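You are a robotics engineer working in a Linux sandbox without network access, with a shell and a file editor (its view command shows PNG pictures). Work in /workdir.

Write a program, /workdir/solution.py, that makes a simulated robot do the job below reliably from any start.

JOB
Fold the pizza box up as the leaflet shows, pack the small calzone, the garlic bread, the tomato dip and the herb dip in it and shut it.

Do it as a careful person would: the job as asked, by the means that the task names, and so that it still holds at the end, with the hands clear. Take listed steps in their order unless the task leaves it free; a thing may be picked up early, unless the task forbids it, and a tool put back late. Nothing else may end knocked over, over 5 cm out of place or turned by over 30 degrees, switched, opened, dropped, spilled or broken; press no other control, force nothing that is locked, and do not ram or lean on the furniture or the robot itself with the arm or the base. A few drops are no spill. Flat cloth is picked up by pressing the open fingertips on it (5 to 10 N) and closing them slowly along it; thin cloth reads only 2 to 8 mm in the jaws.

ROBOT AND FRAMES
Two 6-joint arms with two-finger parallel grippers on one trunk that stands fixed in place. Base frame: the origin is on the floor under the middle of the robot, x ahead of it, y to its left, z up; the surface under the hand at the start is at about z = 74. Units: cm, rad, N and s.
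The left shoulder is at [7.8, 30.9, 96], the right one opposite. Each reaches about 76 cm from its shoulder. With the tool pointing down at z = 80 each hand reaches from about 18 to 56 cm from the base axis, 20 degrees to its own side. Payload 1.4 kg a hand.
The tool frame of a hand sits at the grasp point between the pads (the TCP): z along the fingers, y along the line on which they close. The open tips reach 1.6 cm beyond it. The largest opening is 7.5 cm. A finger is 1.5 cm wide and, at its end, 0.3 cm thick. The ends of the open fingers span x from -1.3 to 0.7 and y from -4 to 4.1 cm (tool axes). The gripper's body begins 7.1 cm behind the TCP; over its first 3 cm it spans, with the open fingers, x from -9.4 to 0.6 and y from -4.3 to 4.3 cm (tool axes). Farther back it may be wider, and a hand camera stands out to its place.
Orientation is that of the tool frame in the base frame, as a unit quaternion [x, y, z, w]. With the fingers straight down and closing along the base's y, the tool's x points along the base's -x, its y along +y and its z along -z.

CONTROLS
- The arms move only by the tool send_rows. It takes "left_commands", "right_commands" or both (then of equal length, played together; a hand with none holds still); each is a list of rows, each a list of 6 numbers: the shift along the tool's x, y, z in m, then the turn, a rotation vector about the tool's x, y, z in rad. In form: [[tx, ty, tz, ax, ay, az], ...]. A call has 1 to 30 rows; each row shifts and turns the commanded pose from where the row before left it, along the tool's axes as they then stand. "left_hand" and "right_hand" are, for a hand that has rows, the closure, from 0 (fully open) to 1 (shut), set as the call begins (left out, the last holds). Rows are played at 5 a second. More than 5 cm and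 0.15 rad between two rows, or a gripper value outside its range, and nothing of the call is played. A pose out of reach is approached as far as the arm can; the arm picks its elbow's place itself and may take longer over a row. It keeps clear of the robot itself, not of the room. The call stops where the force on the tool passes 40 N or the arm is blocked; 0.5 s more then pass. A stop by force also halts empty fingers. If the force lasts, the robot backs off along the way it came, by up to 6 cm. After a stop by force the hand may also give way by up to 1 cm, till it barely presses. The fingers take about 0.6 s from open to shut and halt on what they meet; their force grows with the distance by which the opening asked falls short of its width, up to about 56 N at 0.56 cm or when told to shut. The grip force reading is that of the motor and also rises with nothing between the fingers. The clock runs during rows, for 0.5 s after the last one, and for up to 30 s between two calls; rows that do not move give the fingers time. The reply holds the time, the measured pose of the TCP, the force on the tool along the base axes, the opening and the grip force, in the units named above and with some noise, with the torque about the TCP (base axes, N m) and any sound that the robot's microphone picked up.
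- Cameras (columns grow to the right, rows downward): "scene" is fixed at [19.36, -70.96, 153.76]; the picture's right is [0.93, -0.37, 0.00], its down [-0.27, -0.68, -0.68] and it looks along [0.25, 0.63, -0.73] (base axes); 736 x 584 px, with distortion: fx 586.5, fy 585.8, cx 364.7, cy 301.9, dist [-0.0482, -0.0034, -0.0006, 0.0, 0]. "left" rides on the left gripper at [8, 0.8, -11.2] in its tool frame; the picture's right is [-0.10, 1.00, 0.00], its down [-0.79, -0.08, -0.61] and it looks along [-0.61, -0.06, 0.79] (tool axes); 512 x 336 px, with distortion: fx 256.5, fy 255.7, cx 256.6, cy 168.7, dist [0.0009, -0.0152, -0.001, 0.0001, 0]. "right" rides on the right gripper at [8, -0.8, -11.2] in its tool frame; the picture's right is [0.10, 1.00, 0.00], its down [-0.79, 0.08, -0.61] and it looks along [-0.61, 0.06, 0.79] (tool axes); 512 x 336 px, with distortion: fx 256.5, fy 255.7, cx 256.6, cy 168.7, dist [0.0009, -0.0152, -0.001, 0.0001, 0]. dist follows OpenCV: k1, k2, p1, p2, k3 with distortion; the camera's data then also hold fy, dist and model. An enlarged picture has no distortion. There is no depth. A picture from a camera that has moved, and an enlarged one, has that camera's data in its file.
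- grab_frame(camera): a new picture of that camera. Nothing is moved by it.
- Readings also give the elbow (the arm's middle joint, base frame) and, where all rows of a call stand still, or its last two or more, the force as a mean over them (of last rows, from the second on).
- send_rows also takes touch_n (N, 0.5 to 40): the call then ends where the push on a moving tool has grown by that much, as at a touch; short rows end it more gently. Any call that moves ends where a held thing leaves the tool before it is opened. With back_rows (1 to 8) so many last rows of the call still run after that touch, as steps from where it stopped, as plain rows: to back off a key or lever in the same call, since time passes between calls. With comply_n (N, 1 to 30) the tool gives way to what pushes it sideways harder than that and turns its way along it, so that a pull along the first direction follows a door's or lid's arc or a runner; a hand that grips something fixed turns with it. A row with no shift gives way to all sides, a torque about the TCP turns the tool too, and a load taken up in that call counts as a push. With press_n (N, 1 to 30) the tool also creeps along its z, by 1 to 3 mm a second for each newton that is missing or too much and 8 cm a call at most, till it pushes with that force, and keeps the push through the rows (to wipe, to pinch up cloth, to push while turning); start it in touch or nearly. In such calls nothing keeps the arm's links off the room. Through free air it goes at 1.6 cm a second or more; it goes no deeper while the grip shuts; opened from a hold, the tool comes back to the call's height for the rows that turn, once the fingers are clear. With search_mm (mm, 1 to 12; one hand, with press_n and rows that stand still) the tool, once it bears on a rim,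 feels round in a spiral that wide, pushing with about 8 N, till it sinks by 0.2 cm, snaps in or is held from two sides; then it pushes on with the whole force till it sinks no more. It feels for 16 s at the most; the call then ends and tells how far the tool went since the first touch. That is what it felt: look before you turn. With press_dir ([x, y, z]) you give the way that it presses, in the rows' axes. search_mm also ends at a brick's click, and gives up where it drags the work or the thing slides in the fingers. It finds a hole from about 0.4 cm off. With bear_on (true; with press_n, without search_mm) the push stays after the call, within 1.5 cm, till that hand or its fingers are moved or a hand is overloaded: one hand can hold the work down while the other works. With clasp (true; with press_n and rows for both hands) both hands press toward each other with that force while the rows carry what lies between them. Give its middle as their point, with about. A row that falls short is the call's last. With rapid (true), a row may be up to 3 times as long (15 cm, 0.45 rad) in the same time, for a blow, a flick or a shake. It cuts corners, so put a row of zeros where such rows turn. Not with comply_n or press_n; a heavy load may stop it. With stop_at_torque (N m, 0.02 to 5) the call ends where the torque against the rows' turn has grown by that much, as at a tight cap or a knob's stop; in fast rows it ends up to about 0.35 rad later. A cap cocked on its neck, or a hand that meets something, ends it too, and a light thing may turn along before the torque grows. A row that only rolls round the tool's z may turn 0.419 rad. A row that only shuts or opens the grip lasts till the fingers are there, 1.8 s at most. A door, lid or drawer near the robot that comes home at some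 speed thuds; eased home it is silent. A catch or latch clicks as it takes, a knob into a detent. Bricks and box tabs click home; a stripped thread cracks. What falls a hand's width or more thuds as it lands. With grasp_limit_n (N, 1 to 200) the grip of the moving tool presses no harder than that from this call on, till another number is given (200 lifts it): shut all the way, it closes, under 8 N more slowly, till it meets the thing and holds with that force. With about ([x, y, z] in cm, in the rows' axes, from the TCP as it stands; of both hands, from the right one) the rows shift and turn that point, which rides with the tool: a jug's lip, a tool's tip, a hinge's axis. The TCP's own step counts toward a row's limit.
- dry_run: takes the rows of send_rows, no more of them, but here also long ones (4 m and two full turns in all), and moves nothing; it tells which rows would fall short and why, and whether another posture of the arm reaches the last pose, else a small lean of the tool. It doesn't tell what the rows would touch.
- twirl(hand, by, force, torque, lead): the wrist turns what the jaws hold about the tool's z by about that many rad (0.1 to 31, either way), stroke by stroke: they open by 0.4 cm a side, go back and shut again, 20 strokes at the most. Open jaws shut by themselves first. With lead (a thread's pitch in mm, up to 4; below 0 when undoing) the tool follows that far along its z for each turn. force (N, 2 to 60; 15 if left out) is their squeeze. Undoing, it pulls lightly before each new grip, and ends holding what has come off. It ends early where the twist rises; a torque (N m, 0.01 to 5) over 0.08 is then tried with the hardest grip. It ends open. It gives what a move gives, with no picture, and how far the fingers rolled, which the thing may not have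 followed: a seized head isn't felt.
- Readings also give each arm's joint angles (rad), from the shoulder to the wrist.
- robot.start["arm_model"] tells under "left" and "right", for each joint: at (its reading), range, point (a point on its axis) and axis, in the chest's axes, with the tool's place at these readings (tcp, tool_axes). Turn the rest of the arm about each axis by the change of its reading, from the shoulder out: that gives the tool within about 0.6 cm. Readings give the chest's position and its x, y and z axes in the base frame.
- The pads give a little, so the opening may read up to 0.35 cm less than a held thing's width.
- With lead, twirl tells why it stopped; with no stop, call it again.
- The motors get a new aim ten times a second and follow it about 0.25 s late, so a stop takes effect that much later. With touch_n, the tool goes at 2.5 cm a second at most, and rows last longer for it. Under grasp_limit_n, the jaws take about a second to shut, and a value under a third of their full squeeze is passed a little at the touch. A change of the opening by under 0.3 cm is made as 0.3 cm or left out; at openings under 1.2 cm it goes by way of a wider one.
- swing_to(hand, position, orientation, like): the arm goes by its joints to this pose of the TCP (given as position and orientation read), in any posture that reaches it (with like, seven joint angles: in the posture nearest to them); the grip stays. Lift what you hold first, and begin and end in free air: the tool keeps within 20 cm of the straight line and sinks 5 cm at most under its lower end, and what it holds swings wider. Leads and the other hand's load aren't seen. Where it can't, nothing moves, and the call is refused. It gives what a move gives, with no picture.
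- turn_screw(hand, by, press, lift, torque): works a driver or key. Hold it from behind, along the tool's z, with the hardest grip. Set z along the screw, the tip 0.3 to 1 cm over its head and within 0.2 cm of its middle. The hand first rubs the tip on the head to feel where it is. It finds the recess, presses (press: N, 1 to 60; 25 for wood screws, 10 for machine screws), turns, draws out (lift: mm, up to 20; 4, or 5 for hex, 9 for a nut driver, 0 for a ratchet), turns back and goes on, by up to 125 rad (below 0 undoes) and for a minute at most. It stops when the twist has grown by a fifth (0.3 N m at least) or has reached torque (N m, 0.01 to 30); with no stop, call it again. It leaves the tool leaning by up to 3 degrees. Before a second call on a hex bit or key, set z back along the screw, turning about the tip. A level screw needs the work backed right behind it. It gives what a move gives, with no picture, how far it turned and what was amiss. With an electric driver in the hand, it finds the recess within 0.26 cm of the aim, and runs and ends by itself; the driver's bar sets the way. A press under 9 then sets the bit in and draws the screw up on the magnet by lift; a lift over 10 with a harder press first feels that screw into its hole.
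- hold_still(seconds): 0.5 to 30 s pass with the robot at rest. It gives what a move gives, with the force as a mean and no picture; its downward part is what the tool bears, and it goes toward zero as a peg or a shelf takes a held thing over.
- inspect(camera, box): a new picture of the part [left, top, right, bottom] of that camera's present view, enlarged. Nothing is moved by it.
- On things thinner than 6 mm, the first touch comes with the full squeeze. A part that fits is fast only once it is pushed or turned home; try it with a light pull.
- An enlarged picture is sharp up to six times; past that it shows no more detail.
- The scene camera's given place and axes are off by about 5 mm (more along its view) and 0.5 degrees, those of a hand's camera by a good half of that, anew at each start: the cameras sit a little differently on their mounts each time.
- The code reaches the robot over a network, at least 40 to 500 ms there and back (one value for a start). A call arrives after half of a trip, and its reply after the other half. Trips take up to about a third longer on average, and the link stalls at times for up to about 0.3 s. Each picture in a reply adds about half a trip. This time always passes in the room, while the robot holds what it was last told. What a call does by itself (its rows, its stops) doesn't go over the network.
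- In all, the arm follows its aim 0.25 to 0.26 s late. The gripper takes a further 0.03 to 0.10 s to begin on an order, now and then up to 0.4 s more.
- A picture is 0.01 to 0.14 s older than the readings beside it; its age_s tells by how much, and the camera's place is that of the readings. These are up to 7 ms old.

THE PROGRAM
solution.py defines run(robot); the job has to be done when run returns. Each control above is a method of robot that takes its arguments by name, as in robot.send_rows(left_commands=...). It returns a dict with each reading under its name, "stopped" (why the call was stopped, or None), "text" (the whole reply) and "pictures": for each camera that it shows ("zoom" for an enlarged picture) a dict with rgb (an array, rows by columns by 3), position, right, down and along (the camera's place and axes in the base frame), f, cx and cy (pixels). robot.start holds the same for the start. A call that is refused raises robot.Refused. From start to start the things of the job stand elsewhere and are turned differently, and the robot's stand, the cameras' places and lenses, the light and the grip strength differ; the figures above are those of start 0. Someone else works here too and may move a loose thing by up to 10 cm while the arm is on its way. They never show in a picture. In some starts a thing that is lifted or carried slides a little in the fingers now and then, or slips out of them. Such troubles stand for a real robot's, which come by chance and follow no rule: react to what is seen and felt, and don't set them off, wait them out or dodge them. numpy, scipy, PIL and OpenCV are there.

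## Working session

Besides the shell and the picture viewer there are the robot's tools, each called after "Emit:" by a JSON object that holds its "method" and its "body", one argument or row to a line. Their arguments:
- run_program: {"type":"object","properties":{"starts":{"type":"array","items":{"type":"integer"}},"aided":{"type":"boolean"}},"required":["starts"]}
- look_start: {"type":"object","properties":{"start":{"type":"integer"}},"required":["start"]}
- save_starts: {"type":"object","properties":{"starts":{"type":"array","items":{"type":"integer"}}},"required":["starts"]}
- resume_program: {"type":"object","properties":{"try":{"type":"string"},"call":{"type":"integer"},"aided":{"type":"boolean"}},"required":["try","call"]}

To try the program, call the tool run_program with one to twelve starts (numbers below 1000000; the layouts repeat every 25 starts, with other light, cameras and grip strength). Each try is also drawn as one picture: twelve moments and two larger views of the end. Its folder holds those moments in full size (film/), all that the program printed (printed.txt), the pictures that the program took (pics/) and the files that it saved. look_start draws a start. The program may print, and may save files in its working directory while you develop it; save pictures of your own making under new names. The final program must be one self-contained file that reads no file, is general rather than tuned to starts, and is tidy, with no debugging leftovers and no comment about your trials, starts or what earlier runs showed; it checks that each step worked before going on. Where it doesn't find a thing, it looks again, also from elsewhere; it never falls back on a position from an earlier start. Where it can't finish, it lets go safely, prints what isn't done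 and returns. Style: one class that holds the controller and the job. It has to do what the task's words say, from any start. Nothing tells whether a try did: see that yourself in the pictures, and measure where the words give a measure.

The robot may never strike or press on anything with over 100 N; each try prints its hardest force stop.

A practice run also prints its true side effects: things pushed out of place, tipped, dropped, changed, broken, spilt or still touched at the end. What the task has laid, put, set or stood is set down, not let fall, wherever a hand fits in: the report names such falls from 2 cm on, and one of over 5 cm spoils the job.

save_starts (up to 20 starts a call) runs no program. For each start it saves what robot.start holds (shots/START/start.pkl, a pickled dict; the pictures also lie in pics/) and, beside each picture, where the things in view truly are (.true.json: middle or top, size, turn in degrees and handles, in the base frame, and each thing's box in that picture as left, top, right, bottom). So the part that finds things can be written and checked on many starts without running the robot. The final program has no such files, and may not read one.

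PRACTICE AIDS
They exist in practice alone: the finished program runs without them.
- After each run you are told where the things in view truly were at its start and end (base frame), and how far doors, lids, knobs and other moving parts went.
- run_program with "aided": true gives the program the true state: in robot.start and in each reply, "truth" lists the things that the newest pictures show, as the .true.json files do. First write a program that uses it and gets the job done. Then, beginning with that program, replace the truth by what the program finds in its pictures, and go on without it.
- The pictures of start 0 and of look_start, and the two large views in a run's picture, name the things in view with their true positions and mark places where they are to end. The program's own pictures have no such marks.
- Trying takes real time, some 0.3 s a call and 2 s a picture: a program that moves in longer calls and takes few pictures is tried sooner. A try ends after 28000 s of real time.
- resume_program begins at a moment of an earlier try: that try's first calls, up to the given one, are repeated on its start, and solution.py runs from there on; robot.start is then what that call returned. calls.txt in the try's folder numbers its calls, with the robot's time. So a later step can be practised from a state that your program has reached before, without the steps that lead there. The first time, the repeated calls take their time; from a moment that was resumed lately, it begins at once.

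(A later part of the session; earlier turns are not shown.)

```bash
cd /workdir && wc -l src/*.py && cat src/a_geom.py
```

```text
   414 src/a_geom.py
   312 src/b_vision.py
   372 src/c_motion.py
   252 src/d_looking.py
   311 src/e_ways.py
   802 src/f_steps.py
     4 src/z_run.py
  2467 total
"""Folds the pizza box, packs it and shuts it. Lengths in cm, angles in degrees, joints in rad."""
import contextlib
import functools
import itertools
import re
from types import SimpleNamespace

import cv2
import numpy as np
from scipy.optimize import least_squares
from scipy.sparse.csgraph import dijkstra
from scipy.spatial.distance import cdist
from scipy.spatial.transform import Rotation

HANDS = ('left', 'right')
OTHER = {'left': 'right', 'right': 'left'}
TABLE = 74.0
EX, EY, UP = np.eye(3)


# ---------------------------------------------------------------- poses (4 x 4 matrices)

def vec(*values):
    return np.array(values, float)


def unit(v):
    return v / np.linalg.norm(v, axis=-1, keepdims=True)


def cos(degrees):
    return np.cos(np.radians(degrees))


def sin(degrees):
    return np.sin(np.radians(degrees))


def shift(*offset):
    pose = np.eye(4)
    pose[:3, 3] = np.ravel(offset)
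    return pose


def spin(rotvec, about=(0, 0, 0)):
    """The turn by one or many rotation vectors (rad) about a point."""
    pose = np.tile(np.eye(4), np.shape(rotvec)[:-1] + (1, 1))
    pose[..., :3, :3] = Rotation.from_rotvec(rotvec).as_matrix()
    pose[..., :3, 3] = about - pose[..., :3, :3] @ about
    return pose


def turn(axis, degrees, about=(0, 0, 0)):
    return spin(np.radians(degrees) * axis, about)


def rotvec_of(pose):
    return Rotation.from_matrix(pose[..., :3, :3]).as_rotvec()


def apply(pose, points):
    return np.asarray(points) @ pose[:3, :3].T + pose[:3, 3]


def on_table(x, y, yaw=0.0):
    return shift(x, y, TABLE) @ turn(UP, yaw)


def table_grid(low, high, cell):
    return np.dstack(np.meshgrid(*map(np.arange, low, high, (cell, cell)), TABLE, indexing='ij'))


def yaw_of(pose):
    return np.degrees(np.arctan2(pose[1, 0], pose[0, 0]))


def apart(a, b):
    """How far two poses lie apart on the table."""
    return np.linalg.norm((a - b)[:2, 3])


def difference(a, b):
    """Shift and rotation vector, in the base axes, that lead from pose a to pose b."""
    return np.concatenate([b[..., :3, 3] - a[..., :3, 3], rotvec_of(b @ np.linalg.inv(a))], -1)


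def nudge(pose, step):
    return shift(step[:3]) @ spin(step[3:], pose[:3, 3]) @ pose


# ---------------------------------------------------------------- the arms

JOINTS = [0, 1, 3, 4, 5, 6]  # the third of the seven readings is no joint
STIFFNESS = vec(80, 80, 80, 10, 10, 10) * 100  # N cm per rad
FRICTION = vec(5.8, 7.8, 10, 17.5, 15.5, 12.2) / 1000  # how far a moving joint trails its aim
LOAD_FRICTION = vec(0, 2.2, 1.5, 3, 3, 0) / 1000  # and how much more for each N m that it bears
DRAG = vec(0, 0, 0, .4, .4, .4)  # by how many rows a joint lags behind the first three
# The usual shift and tilt of each joint and of the camera's mount, and the sag of joints 2 to 5.
FLAWS = np.r_[np.repeat([.6, .008] + [.15, .006] * 5 + [.3, .006], 3), .003, .003, .015, .015]
PLAY = np.diag(np.repeat([.05, .0025], 3) ** 2)  # the variance that such flaws do not explain
EYE = vec(8, 0, -11.2)  # a hand's camera in the tool frame
SIGHT = unit(vec(-.38, 0, .92))  # its line of sight to where the fingers are not in the way
TIP = 1.6  # the fingertips lie this far beyond the TCP
OPEN = 7.5
# The hand as balls in the tool frame: x, z, radius for a finger; x, y, z, radius for the rest.
FINGER_BALLS = vec(
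    (0, 1.3, .3), (0, .5, .35), (-1.2, .5, .35), (0, -.5, .4), (-1.2, -.5, .4), (-2.4, -.5, .4),
    (-.1, -1.8, .65), (-1.8, -1.8, .65), (-3.5, -1.8, .65),
    (-.3, -3.2, .95), (-2.2, -3.2, .95), (-4, -3.2, .95), (-5.7, -3.5, .95),
    (-.5, -5, 1.4), (-2.5, -5, 1.4), (-4.5, -5, 1.4), (-6.7, -4.7, 1.4), (-8.8, -4.8, 1.4))
PALM_BALLS = vec(
    *[(x, y, -7.5, 1.7) for x in (-8, -5.6, -3.2, -.8) for y in (-3, 0, 3)],
    *[(-4.4, 0, z, 3.1) for z in (-10.5, -13.5, -16.5)], (-8.3, 0, -10.5, 2),
    (1, 0, -11.7, 1), (3.3, 0, -11.7, 1), (5.6, 0, -11.7, 1), (8.6, 0, -11.7, 2.4))


def arm_from(model, chest):
    """The geometry of an arm from its entry in arm_model."""
    arm = SimpleNamespace(at=np.array(model['at'])[JOINTS], tool=shift(model['tcp'] + chest))
    arm.low, arm.high = np.array(model['range'])[JOINTS].T
    point = arm.point = np.array(model['point'])[JOINTS] + chest
    axis = arm.axis = unit(np.array(model['axis'])[JOINTS])
    arm.tool[:3, :3] = Rotation.from_matrix(np.transpose(model['tool_axes'])).as_matrix()
    wrist = point[4] + axis[4] * ((point[5] - point[4]) @ axis[4])
    arm.wrist = apply(np.linalg.inv(arm.tool), wrist)
    set_flaws(arm, np.zeros(len(FLAWS)))
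    fore = apply(spin(axis[2] * .24), unit(point[3] - point[2]))
    out = unit(point[4] - wrist)
    rods = [(1, point[1], point[2], 4.3, 7),
            (1, point[2] - 1.5 * axis[2], point[2] + 1.5 * axis[2], 5, 2),
            (2, point[3] - 21 * fore, point[3] - 18 * fore, 5, 2),
            (2, point[3] - 15 * fore, point[3], 3.8, 6),
            (2, point[3] - 1.5 * axis[2], point[3] + 1.5 * axis[2], 3.9, 2),
            (3, wrist + 4.5 * out, wrist + 7.5 * out, 3.8, 2),
            (3, (point[3] + point[4]) / 2, point[4], 3.8, 1)]
    arm.ball_link = [link for link, _, _, _, count in rods for _ in range(count)]
    arm.balls = vec(*[(*p, r) for _, a, b, r, count in rods for p in np.linspace(a, b, count)])
    arm.load = np.zeros((0, 4))
    return arm


def set_flaws(arm, shares):
    """Sets how the real arm differs from its model, in shares of the usual flaws."""
    joints, mount, arm.sag = np.split(shares * FLAWS, (36, 42))
    arm.mount = nudge(shift(EYE), mount) @ shift(-EYE)
    arm.flaws = [shift(offset) @ spin(tilt + 4 * axis * (axis @ tilt), point)
                 for (offset, tilt), axis, point in zip(joints.reshape(6, 2, 3), arm.axis, arm.point)]


def links(arm, q, flawed=False):
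    """For each row of joint angles, how the six links have moved from the model's posture."""
    q = np.atleast_2d(q)
    pose, poses = np.eye(4), []
    for i in range(6):
        if flawed:
            pose = pose @ arm.flaws[i]
        pose = pose @ spin(np.outer(q[:, i] - arm.at[i], arm.axis[i]), arm.point[i])
        poses.append(pose)
    return np.stack(poses, 1)


def joint_lines(arm, q):
    """Points and axes of the joints, and the pose of the tool."""
    moved = links(arm, q)
    points = np.einsum('nkij,kj->nki', moved[..., :3, :3], arm.point) + moved[..., :3, 3]
    return points, np.einsum('nkij,kj->nki', moved[..., :3, :3], arm.axis), moved[:, 5] @ arm.tool


def jacobian(arm, q, at=(0, 0, 0)):
    points, axes, tool = joint_lines(arm, q)
    place = tool[:, :3, :3] @ at + tool[:, :3, 3]
    return np.concatenate([np.cross(axes, place[:, None] - points), axes], -1).swapaxes(1, 2)


def weight_torques(arm, q):
    """The torque of the arm's own weight on joints 2 to 5 (N m)."""
    points, axes, tool = joint_lines(arm, q)
    hand = (2 * points[:, 5:] + tool[:, None, :3, 3]) / 3
    middles = np.concatenate([(points[:, 1:5] + points[:, 2:6]) / 2, hand], 1)
    masses = np.triu(np.ones((4, 5))) * vec(1.3, 1, .45, .4, .7)
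    levers = masses @ middles - masses.sum(1)[:, None] * points[:, 1:5]
    return .098 * np.sum(np.cross(levers, -UP) * axes[:, 1:5], -1)


def friction(arm, q):
    return FRICTION + LOAD_FRICTION * np.pad(abs(weight_torques(arm, q)), ((0, 0), (1, 1)))


def strain(arm, q, forces):
    """How far the joints' aims have to lie beyond them for a force at the fingertips."""
    return np.sum(jacobian(arm, q, TIP * UP)[:, :3] * np.asarray(forces)[..., None], 1) / STIFFNESS


def read_pose(arm, q):
    """The tool's pose as the robot reckons it."""
    return links(arm, q)[:, 5] @ arm.tool


def true_pose(arm, q):
    """The tool's pose with the flaws that the cameras have shown."""
    q = np.array(q, ndmin=2)
    q[:, 1:5] += weight_torques(arm, q) * arm.sag
    return links(arm, q, flawed=True)[:, 5] @ arm.tool


def solve(arm, poses):
    """Joint angles of the flawless arm for tool poses, and the reach that is left over."""
    poses = np.concatenate([[arm.tool], np.reshape(poses, (-1, 4, 4))])
    x, y, z = poses[:, :3, 0], poses[:, :3, 1], poses[:, :3, 2]
    wrist = poses[:, :3, :3] @ arm.wrist + poses[:, :3, 3] - arm.point[0]
    outward = unit(wrist * (1, 1, 0))
    across = np.cross(UP, outward)
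    fifth = unit(np.cross(z, across))

    def flat(v, ahead=outward):
        return np.sum(v * ahead, -1) + 1j * v[..., 2]

    shoulder, elbow, fourth = flat(arm.point[1:4] - arm.point[0], outward[0])
    pitch = flat(fifth) / flat(fifth)[0]
    span = flat(wrist) + (fourth - flat(wrist)[0]) * pitch - shoulder
    upper, fore, length = abs(elbow - shoulder), abs(fourth - elbow), abs(span)
    rise = np.angle(span) + np.arccos(
        np.clip((upper ** 2 + length ** 2 - fore ** 2) / (2 * upper * length), -1, 1))
    slope = np.angle(span - upper * np.exp(1j * rise))
    q = np.stack([
        np.arctan2(outward[:, 1], outward[:, 0]) * arm.axis[0, 2],
        -rise, rise - slope, slope - np.angle(pitch),
        np.arcsin(np.sum(z * across, 1)) * np.sign(arm.axis[4] @ fifth[0]),
        np.arctan2(np.sum(fifth * y, 1), -np.sum(fifth * x, 1)) * np.sign(arm.axis[5] @ z[0])], 1)
    return q[1:] - q[0] + arm.at, (upper + fore - length)[1:]


def solve_true(arm, poses):
    """Joint readings at which the real arm has its tool at these poses."""
    poses = np.reshape(poses, (-1, 4, 4))
    q = solve(arm, poses)[0]
    weight = vec(1, 1, 1, 15, 15, 15)[:, None]
    for _ in range(6):
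        miss = difference(true_pose(arm, q), poses)[..., None] * weight
        slope = (jacobian(arm, q) * weight).swapaxes(1, 2)
        step = np.linalg.solve(slope @ slope.swapaxes(1, 2) + .5 * np.eye(6), slope @ miss)
        q = np.clip(q + step[..., 0].clip(-.2, .2), arm.low + .01, arm.high - .01)
    if abs(miss).max() > 1:
        raise RuntimeError('a pose is out of reach')
    return q


def balls(arm, q, width):
    """The arm as balls: their middles for each posture, their radii and the room each likes."""
    x, z, radius = FINGER_BALLS.T
    fingers = [np.c_[x, side * (width / 2 + .8 * radius), z, radius] for side in (1, -1)]
    hand = np.vstack([PALM_BALLS, *fingers, arm.load])
    middles = np.vstack([arm.balls[:, :3], apply(arm.tool, hand[:, :3])])
    moved = links(arm, q)[:, arm.ball_link + [5] * len(hand)]
    behind = np.r_[np.full(len(arm.balls), 99), TIP - hand[:, 2]]
    behind[len(behind) - len(arm.load):] = 99
    return SimpleNamespace(
        middle=np.einsum('nkij,kj->nki', moved[..., :3, :3], middles) + moved[..., :3, 3],
        radius=np.r_[arm.balls[:, 3], hand[:, 3]], room=(behind / 4).clip(.5, 3), at_tip=behind < TIP)


def claimed(arm, pose, force, width):
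    """The room that a pushing arm takes up: the robot also keeps the commanded poses apart."""
    q = solve(arm, pose)[0]
    return balls(arm, np.vstack([q, q + strain(arm, q, force)]), width)


def block(pose, low, high):
    """An obstacle: a cuboid between two corners, given in the frame of a pose."""
    return np.linalg.inv(pose @ shift(np.add(low, high) / 2)), np.subtract(high, low) / 2


def block_distance(solid, points):
    beyond = np.abs(apply(solid[0], points)) - solid[1]
    return np.sqrt(np.square(np.maximum(beyond, 0)).sum(-1))


def finger_pose(point, tilt=0.0, lean=0.0, roll=0.0, width=0.0):
    """A tool pointing down with the tip of its -y finger at a point, closing along y.

    tilt swings the fingertips toward +y, lean toward -x, and roll turns the hand round them.
    """
    axes = np.eye(4)
    axes[:3, :3] = Rotation.from_euler('XYZ', (tilt, lean + 180, -roll), degrees=True).as_matrix()
    return shift(point + width / 2 * vec(0, cos(tilt), sin(tilt)) - TIP * axes[:3, 2]) @ axes


UPRIGHT_FINGERS = [finger_pose(1.9 * UP, *angles) for angles in itertools.product(
    range(-30, 31, 15), range(-30, 31, 15), range(0, 360, 30))]


# ---------------------------------------------------------------- the box

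CARD = .27


def box_panels():
    """The flat blank: origin in the middle of the base, y toward the lid, z up."""
    panels = {}

    def add(name, parent, pivot, outward, corners):
        corners = np.c_[corners, np.full(len(corners), CARD / 2)]
        pivot, outward = vec(*pivot, CARD / 2), vec(*outward, 0)
        hinge = shift(pivot)
        hinge[:3, :2] = np.transpose([np.cross(UP, outward), -outward])
        panels[name] = SimpleNamespace(parent=parent, hinge=hinge, corners=corners,
                                       length=((corners - pivot) @ outward).max())

    def both(*half):
        return list(half) + [(-x, y) for x, y in reversed(half)]

    add('base', None, (0, 0), (0, -1), both((9.65, -10.18), (9.65, 10.17)))
    add('front', 'base', (0, -10.18), (0, -1), both((9.8, -15.05), (9.8, -10.18)))
    add('top', 'front', (0, -15.05), (0, -1), both((9.36, -15.75), (9.4, -15.05)))
    add('inner', 'top', (0, -15.75), (0, -1), both(
        (3.55, -20.4), (3.75, -20.7), (6.85, -20.7), (7.08, -20.4), (9.05, -20.4), (9.36, -15.75)))
    add('back', 'base', (0, 10.17), (0, 1), both((9.68, 10.17), (9.68, 15.04)))
    add('lid', 'back', (0, 15.04), (0, 1), both((9.27, 15.04), (9.27, 34.36)))
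    add('flap', 'lid', (0, 34.36), (0, 1), both((8.72, 34.36), (7.55, 38.57)))
    for name, s in (('left', -1), ('right', 1)):
        side, flip = name + ' side', vec(s, 1)
        add(side, 'base', (9.65 * s, 0), (s, 0),
            flip * [(9.65, -9.82), (14.52, -9.82), (14.52, 9.82), (9.65, 9.82)])
        add(name + ' front ear', side, (12.17 * s, -9.82), (0, -1), flip * [
            (9.98, -15.77), (13.25, -15.77), (14.35, -13.75), (14.35, -9.82), (9.98, -9.82)])
        add(name + ' back ear', side, (12.17 * s, 9.82), (0, 1), flip * [
            (9.98, 9.82), (14.35, 9.82), (14.35, 13.5), (13.28, 15.53), (9.98, 15.53)])
        add(name + ' wing', 'lid', (9.2 * s, 26.3), (s, 0), flip * [
            (9.2, 15.75), (10.1, 16.05), (10.95, 16.7), (11.7, 17.6), (12.4, 18.7), (13.3, 20.35),
            (13.3, 32.25), (9.2, 33.75)])
    return panels


PANELS = box_panels()


def panel_poses(box, folds):
    """For each panel, the pose that takes the flat blank's coordinates to where it stands."""
    poses = {None: box}
    for name, panel in PANELS.items():
        crease = turn(panel.hinge[:3, 0], -folds.get(name, 0), panel.hinge[:3, 3])
        poses[name] = poses[panel.parent] @ crease
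    return poses


def polar(along, angle, radius):
    """A point of a panel folded by an angle, in the frame of its hinge (y points inward)."""
    return vec(along, -radius * cos(angle), radius * sin(angle))


FRONT = ('front', 'top', 'inner', 'left front ear', 'right front ear')
SIDES = ('left side', 'right side')
BACK_EARS = ('left back ear', 'right back ear')
LID = ('back', 'lid', 'flap', 'left wing', 'right wing')
# Rolling the inner wall in: y and z of the inner fingertip, tilt, opening, and force in y and z.
# HOOK creases the wall's top, TUCK takes the inner wall down, RETUCK one that has sprung open.
HOOK = ((-10, 10, 25, 5.5, 0, 0), (-9.3, 4.3, 25, 5.5, 0, 0), (-5.9, 5.7, 25, 5.5, 0, 0),
        (-3, 7.8, 22, 5.5, 1.5, .5), (0, 8.5, 20, 5.5, 2, 0), (2, 8.3, 20, 5.5, 2.5, -.5),
        (3.3, 7.1, 20, 5.5, 2, -2), (3.7, 5.2, 20, 5.5, 1.5, -3), (3.7, 4.2, 14, 4.2, 2, -3),
        (3.2, 3.1, 7, 3.4, 2, -3), (2.3, 2.2, 0, 2.4, 2, -2), (1.2, 1.8, 0, 1.3, 2, 0))
TUCK = ((-4.5, 12, 20, 5.5, 0, 0), (-4, 8.2, 20, 5.5, 0, 0), (-2.7, 8.2, 20, 5.5, 1, 0),
        (.8, 8.2, 20, 5.5, 2, -.5), (3.3, 6.8, 15, 5.5, 3, -1.5), (4, 5.1, 10, 5.5, 1.6, -4),
        (3.8, 2.9, 5, 5.5, .7, -6), (3.7, 2.4, 3, 4.2, .7, -5), (3.1, 1.6, 0, 3.3, .7, -4),
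        (2.2, 1, 0, 2.3, 1, -2), (.4, 1, 0, 0, 0, 0))
RETUCK = ((-4.2, 12.2, 56, 6.5, 0, 0), (-.9, 9.4, 56, 6.5, 0, 0), (3.2, 9.7, 56, 6.5, 3, 0),
          (3.2, 7.7, 46, 5.2, 3, -1), (3.7, 5.4, 27, 4.6, 2.5, -3), (3.7, 3.4, 14, 4.2, 1.5, -4),
          *TUCK[8:])
# Swinging the lid over: the angles of back wall and lid, how far from the flap's crease the
# fingertips push, their tilt, and force in y and z.
SWING = ((24, 30, 4.5, 60, -1, 0), (28, 36, 10, 60, -1, 0), (32, 36, 17.6, 60, -1.5, 0),
         (55, 35, 17.1, 55, -3, 1.5), (77, 35, 16.2, 50, -4.5, 1.5), (88, 37, 15, 50, -4, -.5))
# The open hand astride the crease between the two: y and z of the fingertip at the back wall,
# its tilt, and force in y and z.
ASTRIDE = {'wide': (12.6, 6, 36, -3.5, -1), 'over': (11.9, 2.8, 56, -3, -2),
           'eased': (10.45, 2.7, 52, -2.5, -3), 'holding': (10.45, 2.7, 45, -1.5, -4),
           'home': (10.6, 2.6, 29, -1, -8)}
STRADDLE = 6.9
# Leading the flap in: the angles of lid and flap, and the push along the lid.
CRADLE = ((67, 80, 3), (67, 98, 4.5), (67, 114, 5.5), (67, 114, 5.5), (76, 114, 4.5), (84, 110, 3.5))


def flap_crease(back, lid):
    return panel_poses(np.eye(4), {'back': back, 'lid': lid})['lid'] @ PANELS['flap'].hinge


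# ---------------------------------------------------------------- what goes into it

def oval(length, width, start=0, end=360):
    angles = np.linspace(start, end, 25)
    return np.c_[length / 2 * cos(angles), width / 2 * sin(angles), 0 * angles]


def dip(place, likeness):
    return SimpleNamespace(
        size=vec(4.8, 4.8, 2.9), outline=np.vstack([oval(4.7, 4.7), oval(3.9, 3.9)]), seen_at=2.9,
        yaws=[0], tilts=[0], squeeze=6.5, place=place, likeness=likeness)


# An item is known by an outline, at a height, with a likeness in log(red/green) and log(green/blue).
ITEMS = {
    'calzone': SimpleNamespace(
        size=vec(10.4, 5.4, 3), outline=oval(8.8, 8.8, 0, 180) - 2.3 * EY, seen_at=2,
        yaws=range(0, 360, 4), tilts=(0, -10), squeeze=5, place=(-3.5, 3),
        likeness=lambda red, yellow: ramp(red, .26, .36) * ramp(yellow, .2, .3)),
    'garlic bread': SimpleNamespace(
        size=vec(10.4, 4.5, 2.4), outline=oval(10.6, 4.6), seen_at=1.5,
        yaws=range(0, 180, 4), tilts=(0, -10, 10), squeeze=5, place=(3.9, 3),
        likeness=lambda red, yellow: ramp(yellow - red, .14, .22) * ramp(red, 0, .06)),
    'tomato dip': dip((-5, -4.7), lambda red, yellow: ramp(red - yellow, .1, .4)),
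    'herb dip': dip((5, -4.7), lambda red, yellow: ramp(-red, 0, .2))}
BOARD = SimpleNamespace(
    size=vec(27, 11.5, 1), outline=vec((-1, -1, 0), (1, -1, 0), (1, 1, 0), (-1, 1, 0)) * (13.5, 5.75, 0),
    seen_at=1, yaws=range(0, 180, 3), likeness=lambda red, yellow: ramp(red + yellow, .2, .42))
```

```bash
cd /workdir && cat src/c_motion.py
```

```text
# ---------------------------------------------------------------- the controller and the job

ROBOT_BODY = [block(np.eye(4), (-10, -46, 83), (18.2, 46, 89.5)),
              block(np.eye(4), (-8, -8, 0), (8, 8, 84)),
              block(np.eye(4), (-8, -4, 88), (3, 4, 160))]
TABLE_TOP = block(np.eye(4), (-200, -200, 0), (200, 200, TABLE))
TOO_TIGHT = .75  # 0 is ample room or play, 1 is a touch or a joint at its end


def option(poses, width=0.0, cost=0.0, **notes):
    """One way for a hand to do a step."""
    return SimpleNamespace(poses=np.array(poses), width=width, cost=cost, **notes)


def tightness_cost(tightness):
    return 6 * np.maximum(tightness, 0) ** 2 + 30 * (tightness > TOO_TIGHT)


def crowding(a, b):
    """How tight it gets between two arms, over all their postures."""
    gaps = cdist(a.middle.reshape(-1, 3), b.middle.reshape(-1, 3))
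    gaps = gaps.reshape(len(a.middle), -1, len(b.middle), len(b.radius)).min((0, 2))
    return 1 - (gaps - a.radius[:, None] - b.radius).min() / 4


def feasible(*plans):
    try:
        return all(plan() for plan in plans)
    except RuntimeError:
        return False


class Job:
    def __init__(self, robot):
        self.robot = robot
        self.reading = robot.start
        self.cameras = {name: camera_of(picture) for name, picture in robot.start['pictures'].items()}
        self.arms = {}
        chest = np.array(robot.start['chest position'])
        for hand in HANDS:
            arm = self.arms[hand] = arm_from(robot.start['arm_model'][hand], chest)
            arm.goal = self.joints(hand)
            arm.command, arm.checks = read_pose(arm, arm.goal)[0], 12
            arm.camera = np.linalg.inv(arm.command) @ self.cameras[hand].pose
            arm.lead, arm.trim, arm.force, arm.width = np.zeros(6), np.zeros(6), np.zeros(3), OPEN
        self.casts = dict.fromkeys(self.cameras, 0)
        self.scene_flaw = np.eye(4)
        self.box = None
        self.folds = dict.fromkeys(CREASES, 0.0)
        self.things, self.places = {}, {}
        self.bare_table, self.table_edge = None, None
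        self.front_hand, self.rear_hand, self.near, self.far = None, None, None, None
        self.holder, self.held_at = None, None
        self.clicks, self.pulls, self.board_drawn = 0, 0, False
        self.random, self.variety = np.random.default_rng(0), 0

    # ------------------------------------------------------------ moving

    def joints(self, hand):
        return np.array(self.reading[hand + '_joint angles'])[JOINTS]

    def pose(self, hand):
        return true_pose(self.arms[hand], self.joints(hand))[0]

    def tip(self, hand):
        return apply(self.pose(hand), TIP * UP)

    def goal(self, hand):
        return true_pose(self.arms[hand], self.arms[hand].goal)[0]

    def call(self, control, **arguments):
        reply = getattr(self.robot, control)(**arguments)
        if 'left_position' in reply:
            self.reading = reply
        self.clicks += str(reply.get('heard')).count('click')
        return reply

    def send(self, aims, **settings):
        """Sends the arms through these joint aims, with the fingers at their set widths."""
        count = np.arange(max(map(len, aims.values())))
        aims = {hand: rows.take(count, 0, mode='clip') for hand, rows in aims.items()}
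        poses = {hand: np.concatenate([[arm.command], read_pose(
            arm, np.clip(aims[hand], arm.low + .003, arm.high - .003))])
            for hand, arm in self.arms.items() if hand in aims}
        steps = {hand: np.linalg.inv(p[:-1]) @ p[1:] for hand, p in poses.items()}
        parts = np.max([np.maximum(np.linalg.norm(s[:, :3, 3], axis=1) / 4.9,
                                   np.linalg.norm(rotvec_of(s), axis=1) / .148)
                        for s in steps.values()], 0).astype(int) + 1
        rows = {hand: [np.r_[apply(spin(-w * k / n), step[:3, 3]) / 100, w] / n
                       for step, w, n in zip(s, rotvec_of(s), parts) for k in range(n)]
                for hand, s in steps.items()}
        for first in range(0, parts.sum(), 30):
            batch = {hand + '_commands': np.array(r[first:first + 30]).tolist()
                     for hand, r in rows.items()}
            if 'fall short' in self.call('dry_run', **batch)['text']:
                self.break_off(aims, 'a move is out of reach')
            grips = {hand + '_hand': 1 - self.arms[hand].width / OPEN for hand in aims}
            reply = self.call('send_rows', **batch, **grips, **settings)
            for hand, arm in self.arms.items():
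                for row in rows.get(hand, [])[first:first + 30]:
                    arm.command = arm.command @ shift(100 * row[:3]) @ spin(row[3:])
            self.heed_stop(reply)
            slip = re.search(r'row (\d+).*left the tool', reply['stopped'] or '')
            if slip:
                played = np.searchsorted(parts.cumsum(), first + int(slip[1]))
                return self.send({hand: aims[hand][played:] if hand in aims else self.staying(hand)
                                  for hand in HANDS}, **settings)
            if reply['stopped']:
                self.break_off(HANDS, 'a move was stopped')

    def wait(self, seconds):
        if self.heed_stop(self.call('hold_still', seconds=seconds)):
            self.break_off(HANDS, 'a hand was overloaded')

    def heed_stop(self, reply):
        """A stop makes the measured pose the commanded one."""
        for hand, arm in self.arms.items():
            if reply['stopped'] or hand + ' hand out of reach' in reply['text']:
                arm.command, arm.checks = read_pose(arm, self.joints(hand))[0], .3
        return reply['stopped']

    def break_off(self, hands, why):
        """After a move that was not played out, goes on from where the arms are."""
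        for hand in hands:
            arm = self.arms[hand]
            arm.goal, arm.lead, arm.force = self.joints(hand), np.zeros(6), np.zeros(3)
        raise RuntimeError(why)

    def aims(self, hand, goals, forces):
        """Joint aims that lead the goals by the joints' friction and by the force to be given."""
        arm = self.arms[hand]
        if abs(goals[-1] - arm.goal).max() > .01:
            goals, forces = [*goals, goals[-1], goals[-1]], [*forces, forces[-1], forces[-1]]
        aims = []
        for goal, trailing in zip(goals, friction(arm, goals)):
            step, arm.goal = goal - arm.goal, goal
            arm.lead = np.clip(arm.lead + step / .002, -1, 1)
            arm.trim = arm.trim * np.exp(-abs(step) / .05) * (arm.trim * arm.lead > 0)
            aims.append(goal + arm.lead * trailing + arm.trim + DRAG * step)
        arm.force = forces[-1]
        return aims + strain(arm, goals, forces)

    def check_command(self, hand):
        """A stop shifts the commanded pose unreported; in free air the joints show where it lies."""
        arm, q = self.arms[hand], self.joints(hand)
        arm.checks = min(arm.checks + 1, 12)
        shown = read_pose(arm, q + .9 * arm.lead * friction(arm, q))[0]
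        arm.command = nudge(arm.command, difference(arm.command, shown) / arm.checks)

    def staying(self, hand, rows=1):
        arm = self.arms[hand]
        return self.aims(hand, [arm.goal] * rows, [arm.force] * rows)

    def course(self, hand, poses, force=None, width=None, pace=1.5):
        """Aims for straight lines through poses, pushing with one force or with one at each."""
        arm = self.arms[hand]
        poses = np.concatenate([[self.goal(hand)], np.reshape(poses, (-1, 4, 4))])
        forces = np.tile(arm.force, (len(poses), 1))
        if force is not None:
            forces[1:] = force
        if width is not None:
            arm.width = width
        way, pushes = [], []
        for k, step in enumerate(difference(poses[:-1], poses[1:])):
            change = forces[k + 1] - forces[k]
            size = max(np.linalg.norm(step * (1, 1, 1, 14, 14, 14)) / pace, abs(change).max() / 6)
            for share in np.linspace(0, 1, int(size) + 2)[1:]:
                way.append(nudge(poses[k], step * share))
                pushes.append(forces[k] + change * share)
        return self.aims(hand, solve_true(arm, way), pushes)

    def follow(self, hand, poses, force=None, width=None, pace=1.5):
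        self.send({hand: self.course(hand, poses, force, width, pace)})

    def together(self, ways):
        """Moves both hands in step, each through its own row of poses."""
        self.send({hand: self.aims(hand, solve_true(self.arms[hand], poses), np.zeros((len(poses), 3)))
                   for hand, poses in ways.items()})

    def push(self, hand, force):
        self.follow(hand, self.goal(hand), force)

    def grip(self, hand, width, rows=2, **settings):
        """Sets the opening and returns what it comes to."""
        self.arms[hand].width = width
        self.send({hand: self.staying(hand, rows)}, **settings)
        return self.reading[hand + '_grip_width']

    def pinch(self, hand, squeeze=200, rows=3):
        """Shuts the hand with at most that force, and returns the width of what it holds."""
        return self.grip(hand, 0, rows, grasp_limit_n=squeeze)

    def release(self, hand, width=OPEN):
        """Lets the arm go slack where it is, so that it does not jump, and opens the hand."""
        arm = self.arms[hand]
        arm.goal, arm.lead, arm.force = self.joints(hand), np.zeros(6), np.zeros(3)
        self.grip(hand, arm.width, rows=1)
        self.grip(hand, width, grasp_limit_n=200)

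    def back_off(self, hand, distance):
        self.follow(hand, self.goal(hand) @ shift(0, 0, -distance), 0)

    def settle(self, hand, within=.15):
        """Works the joints that friction holds off their goals closer to them."""
        arm = self.arms[hand]
        levers = jacobian(arm, arm.goal)[0, :3]
        for _ in range(4):
            miss = arm.goal - self.joints(hand)
            if not within < np.linalg.norm(levers @ miss) < 2.5:
                break
            matters = abs(miss) * np.linalg.norm(levers, axis=0).clip(10) > within / 2
            led = np.sign(miss) * arm.lead > .8
            arm.trim = arm.trim + matters * led * .9 * miss.clip(-.025, .025)
            arm.lead = np.where(matters & ~led, .85 * np.sign(miss), arm.lead)
            self.grip(hand, arm.width, rows=1)

    # ------------------------------------------------------------ planning

    def solids(self, without=(), box=None, **folds):
        """All that the arms have to keep clear of."""
        named = dict(self.things)
        if self.box is not None:
            poses = panel_poses(self.box if box is None else box, {**self.folds, **folds})
            for name, panel in PANELS.items():
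                named[name] = block(poses[name], panel.corners.min(0) - CARD / 2 * UP,
                                    panel.corners.max(0) + CARD / 2 * UP)
        return [TABLE_TOP] + [solid for name, solid in named.items() if name not in without]

    def gaps(self, hand, q, width, solids):
        """The arm's balls in some postures, their gaps to the solids, and the joints' play."""
        arm = self.arms[hand]
        body = balls(arm, q, width)
        gap = np.min([block_distance(solid, body.middle) for solid in solids], 0)
        for solid in ROBOT_BODY:
            gap[:, 5:] = np.minimum(gap[:, 5:], block_distance(solid, body.middle[:, 5:]))
        wrist = len(arm.balls)
        to_upper_arm = np.linalg.norm(body.middle[:, wrist:, None] - body.middle[:, None, :6:2], axis=3).min(2)
        gap[:, wrist:] = np.minimum(gap[:, wrist:], to_upper_arm - 6)
        return body, gap - body.radius, np.minimum(q - arm.low, arm.high - q).min(1)

    def rate(self, hand, options, solids, frame=np.eye(4)):
        """The options, given in a frame, that the hand can carry out: the cheapest first."""
        arm = self.arms[hand]

        def reach(poses, margin):
            q, spare = solve(arm, poses)
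            q, spare = q.reshape(len(poses), -1, 6), spare.reshape(len(poses), -1).min(1)
            return q, spare, (spare > 8 * margin) & ((q > arm.low + margin) & (q < arm.high - margin)).all((1, 2))

        if not options:
            return []
        poses = frame @ np.array([way.poses for way in options])
        q, _, fits = reach(poses, 0)
        if not fits.any():
            return []
        options, poses, q = list(itertools.compress(options, fits)), poses[fits], q[fits].reshape(-1, 6)
        body, gaps, play = self.gaps(hand, q, options[0].width, solids)
        tight = np.maximum((1 - gaps / body.room)[:, ~body.at_tip].max(1), 1 - play / .4)
        q, spare, fits = reach(poses @ np.linalg.inv(true_pose(arm, q)).reshape(poses.shape) @ poses, .06)
        tight = np.maximum(tight.reshape(len(poses), -1).max(1), .8 - spare / 5)
        rated = []
        for k, middle in enumerate(np.split(body.middle, len(poses))):
            if fits[k] and tight[k] <= TOO_TIGHT:
                way = SimpleNamespace(**vars(options[k]), hand=hand, q=q[k])
                way.poses = poses[k]
                way.cost += tightness_cost(tight[k]) + self.variety * self.random.random()
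                way.body = SimpleNamespace(middle=middle, radius=body.radius)
                rated.append(way)
        return sorted(rated, key=lambda way: way.cost)

    @staticmethod
    def best_beside(ways, body):
        """The best of the rated ways, and its cost, with the other arm where body says."""
        cost, best = np.inf, None
        for way in ways:
            if way.cost >= cost:
                break
            total = way.cost + tightness_cost(crowding(way.body, body))
            if total < cost:
                cost, best = total, way
        return cost, best

    def best(self, hand, options, without=(), alone=False, frame=None):
        """The best of the options, given in the frame of the box, beside the other arm or alone."""
        ways = self.rate(hand, options, self.solids(without), self.box if frame is None else frame)
        cost, way = self.best_beside(ways, self.claim(OTHER[hand], alone))
        if cost > 25:
            raise RuntimeError('the %s hand cannot get at its work' % hand)
        way.cost = cost
        return way

    @staticmethod
    def best_chain(stages, body):
        """One rated pose from each stage, beside the other arm's body: the cost and the poses."""
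        if not all(stages):
            return np.inf, None
        costs, chains, last = np.zeros(1), [[]], None
        for ways in stages:
            q = np.array([way.q[0] for way in ways])
            moves = np.zeros((1, len(q))) if last is None else cdist(last, q, 'sqeuclidean')
            own = [way.cost + tightness_cost(crowding(way.body, body)) for way in ways]
            total = costs[:, None] + 2 * moves + 4 * moves ** 2 + own
            chains = [chains[k] + [way.poses[0]] for k, way in zip(total.argmin(0), ways)]
            costs, last = total.min(0), q
        return costs.min() / len(stages), np.array(chains[costs.argmin()])

    def body(self, hand):
        arm = self.arms[hand]
        return balls(arm, solve(arm, self.pose(hand))[0], self.reading[hand + '_grip_width'])

    def claim(self, hand, resting=False):
        arm = self.arms[hand]
        return claimed(arm, self.rest_pose(hand) if resting else self.goal(hand), arm.force, arm.width)

    def travel(self, hand, pose, width=None, without=()):
        """Takes the hand to a pose on a way that keeps clear of everything."""
        arm = self.arms[hand]
        widest = max(arm.width, width or 0)
        solids, other = self.solids(without), self.claim(OTHER[hand])

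        def tightness(q):
            body, gaps, play = self.gaps(hand, q, widest, solids)
            between = [cdist(body.middle.reshape(-1, 3), middle) - other.radius for middle in other.middle]
            gaps = np.minimum(gaps, np.min(between, (0, 2)).reshape(gaps.shape) - body.radius)
            return 1 - np.minimum(gaps.min(1) / 4, play / .3)

        def line(a, b, step):
            return np.linspace(a, b, int(abs(b - a).max() / step) + 2)[1:]

        if arm.force.any():
            self.push(hand, 0)
        ends = np.array([self.goal(hand), pose])
        aside = vec(3, arm.point[0, 1] / 3, 1)
        lifted = [shift(offset) @ ends for offset in (0 * UP, 4 * UP, 9 * UP, 15 * UP, aside)]
        nodes = solve(arm, np.concatenate(lifted + [[self.rest_pose(hand)]]))[0]
        nodes[2:] = nodes[2:].clip(arm.low + .25, arm.high - .25)
        at_ends = tightness(nodes[:2])
        for spread, allowed in ((.2, .3), (.35, .55), (.5, .8)):
            seeds = nodes[self.random.integers(0, 11, (2, 60))]
            share = self.random.random((60, 1))
            extra = seeds[0] * share + seeds[1] * (1 - share) + self.random.normal(0, spread, (60, 6))
            nodes = np.vstack([nodes, extra[tightness(extra) < allowed]])
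            weighted = nodes * (2, 2, 1.5, 1, 1, .5)
            lengths = cdist(weighted, weighted) + .05
            for _ in range(150):
                distance, before = dijkstra(lengths, indices=1, return_predecessors=True)
                if np.isinf(distance[0]):
                    break
                k, goals = 0, []
                while k != 1:
                    q = line(nodes[k], nodes[before[k]], .015)
                    near_end = (at_ends + .05 - cdist(q, nodes[:2])).max(1)
                    if np.any(tightness(q) > np.maximum(allowed, near_end)):
                        lengths[k, before[k]] = lengths[before[k], k] = np.inf
                        break
                    goals.extend(line(nodes[k], nodes[before[k]], .11))
                    k = before[k]
                else:
                    arm.width = arm.width if width is None else width
                    goals = solve_true(arm, read_pose(arm, goals))
                    self.send({hand: self.aims(hand, goals, np.zeros((len(goals), 3)))})
                    return self.check_command(hand)
        raise RuntimeError('the %s hand finds no way' % hand)

    def rest_pose(self, hand):
        y = self.arms[hand].point[0, 1]
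        return shift(29, 1.25 * y, TABLE + 19) @ turn(UP, -35 * np.sign(y)) @ finger_pose(0, lean=-10)

    def rest(self, hand):
        if np.linalg.norm(difference(self.goal(hand), self.rest_pose(hand))) > 1:
            self.travel(hand, self.rest_pose(hand))
```

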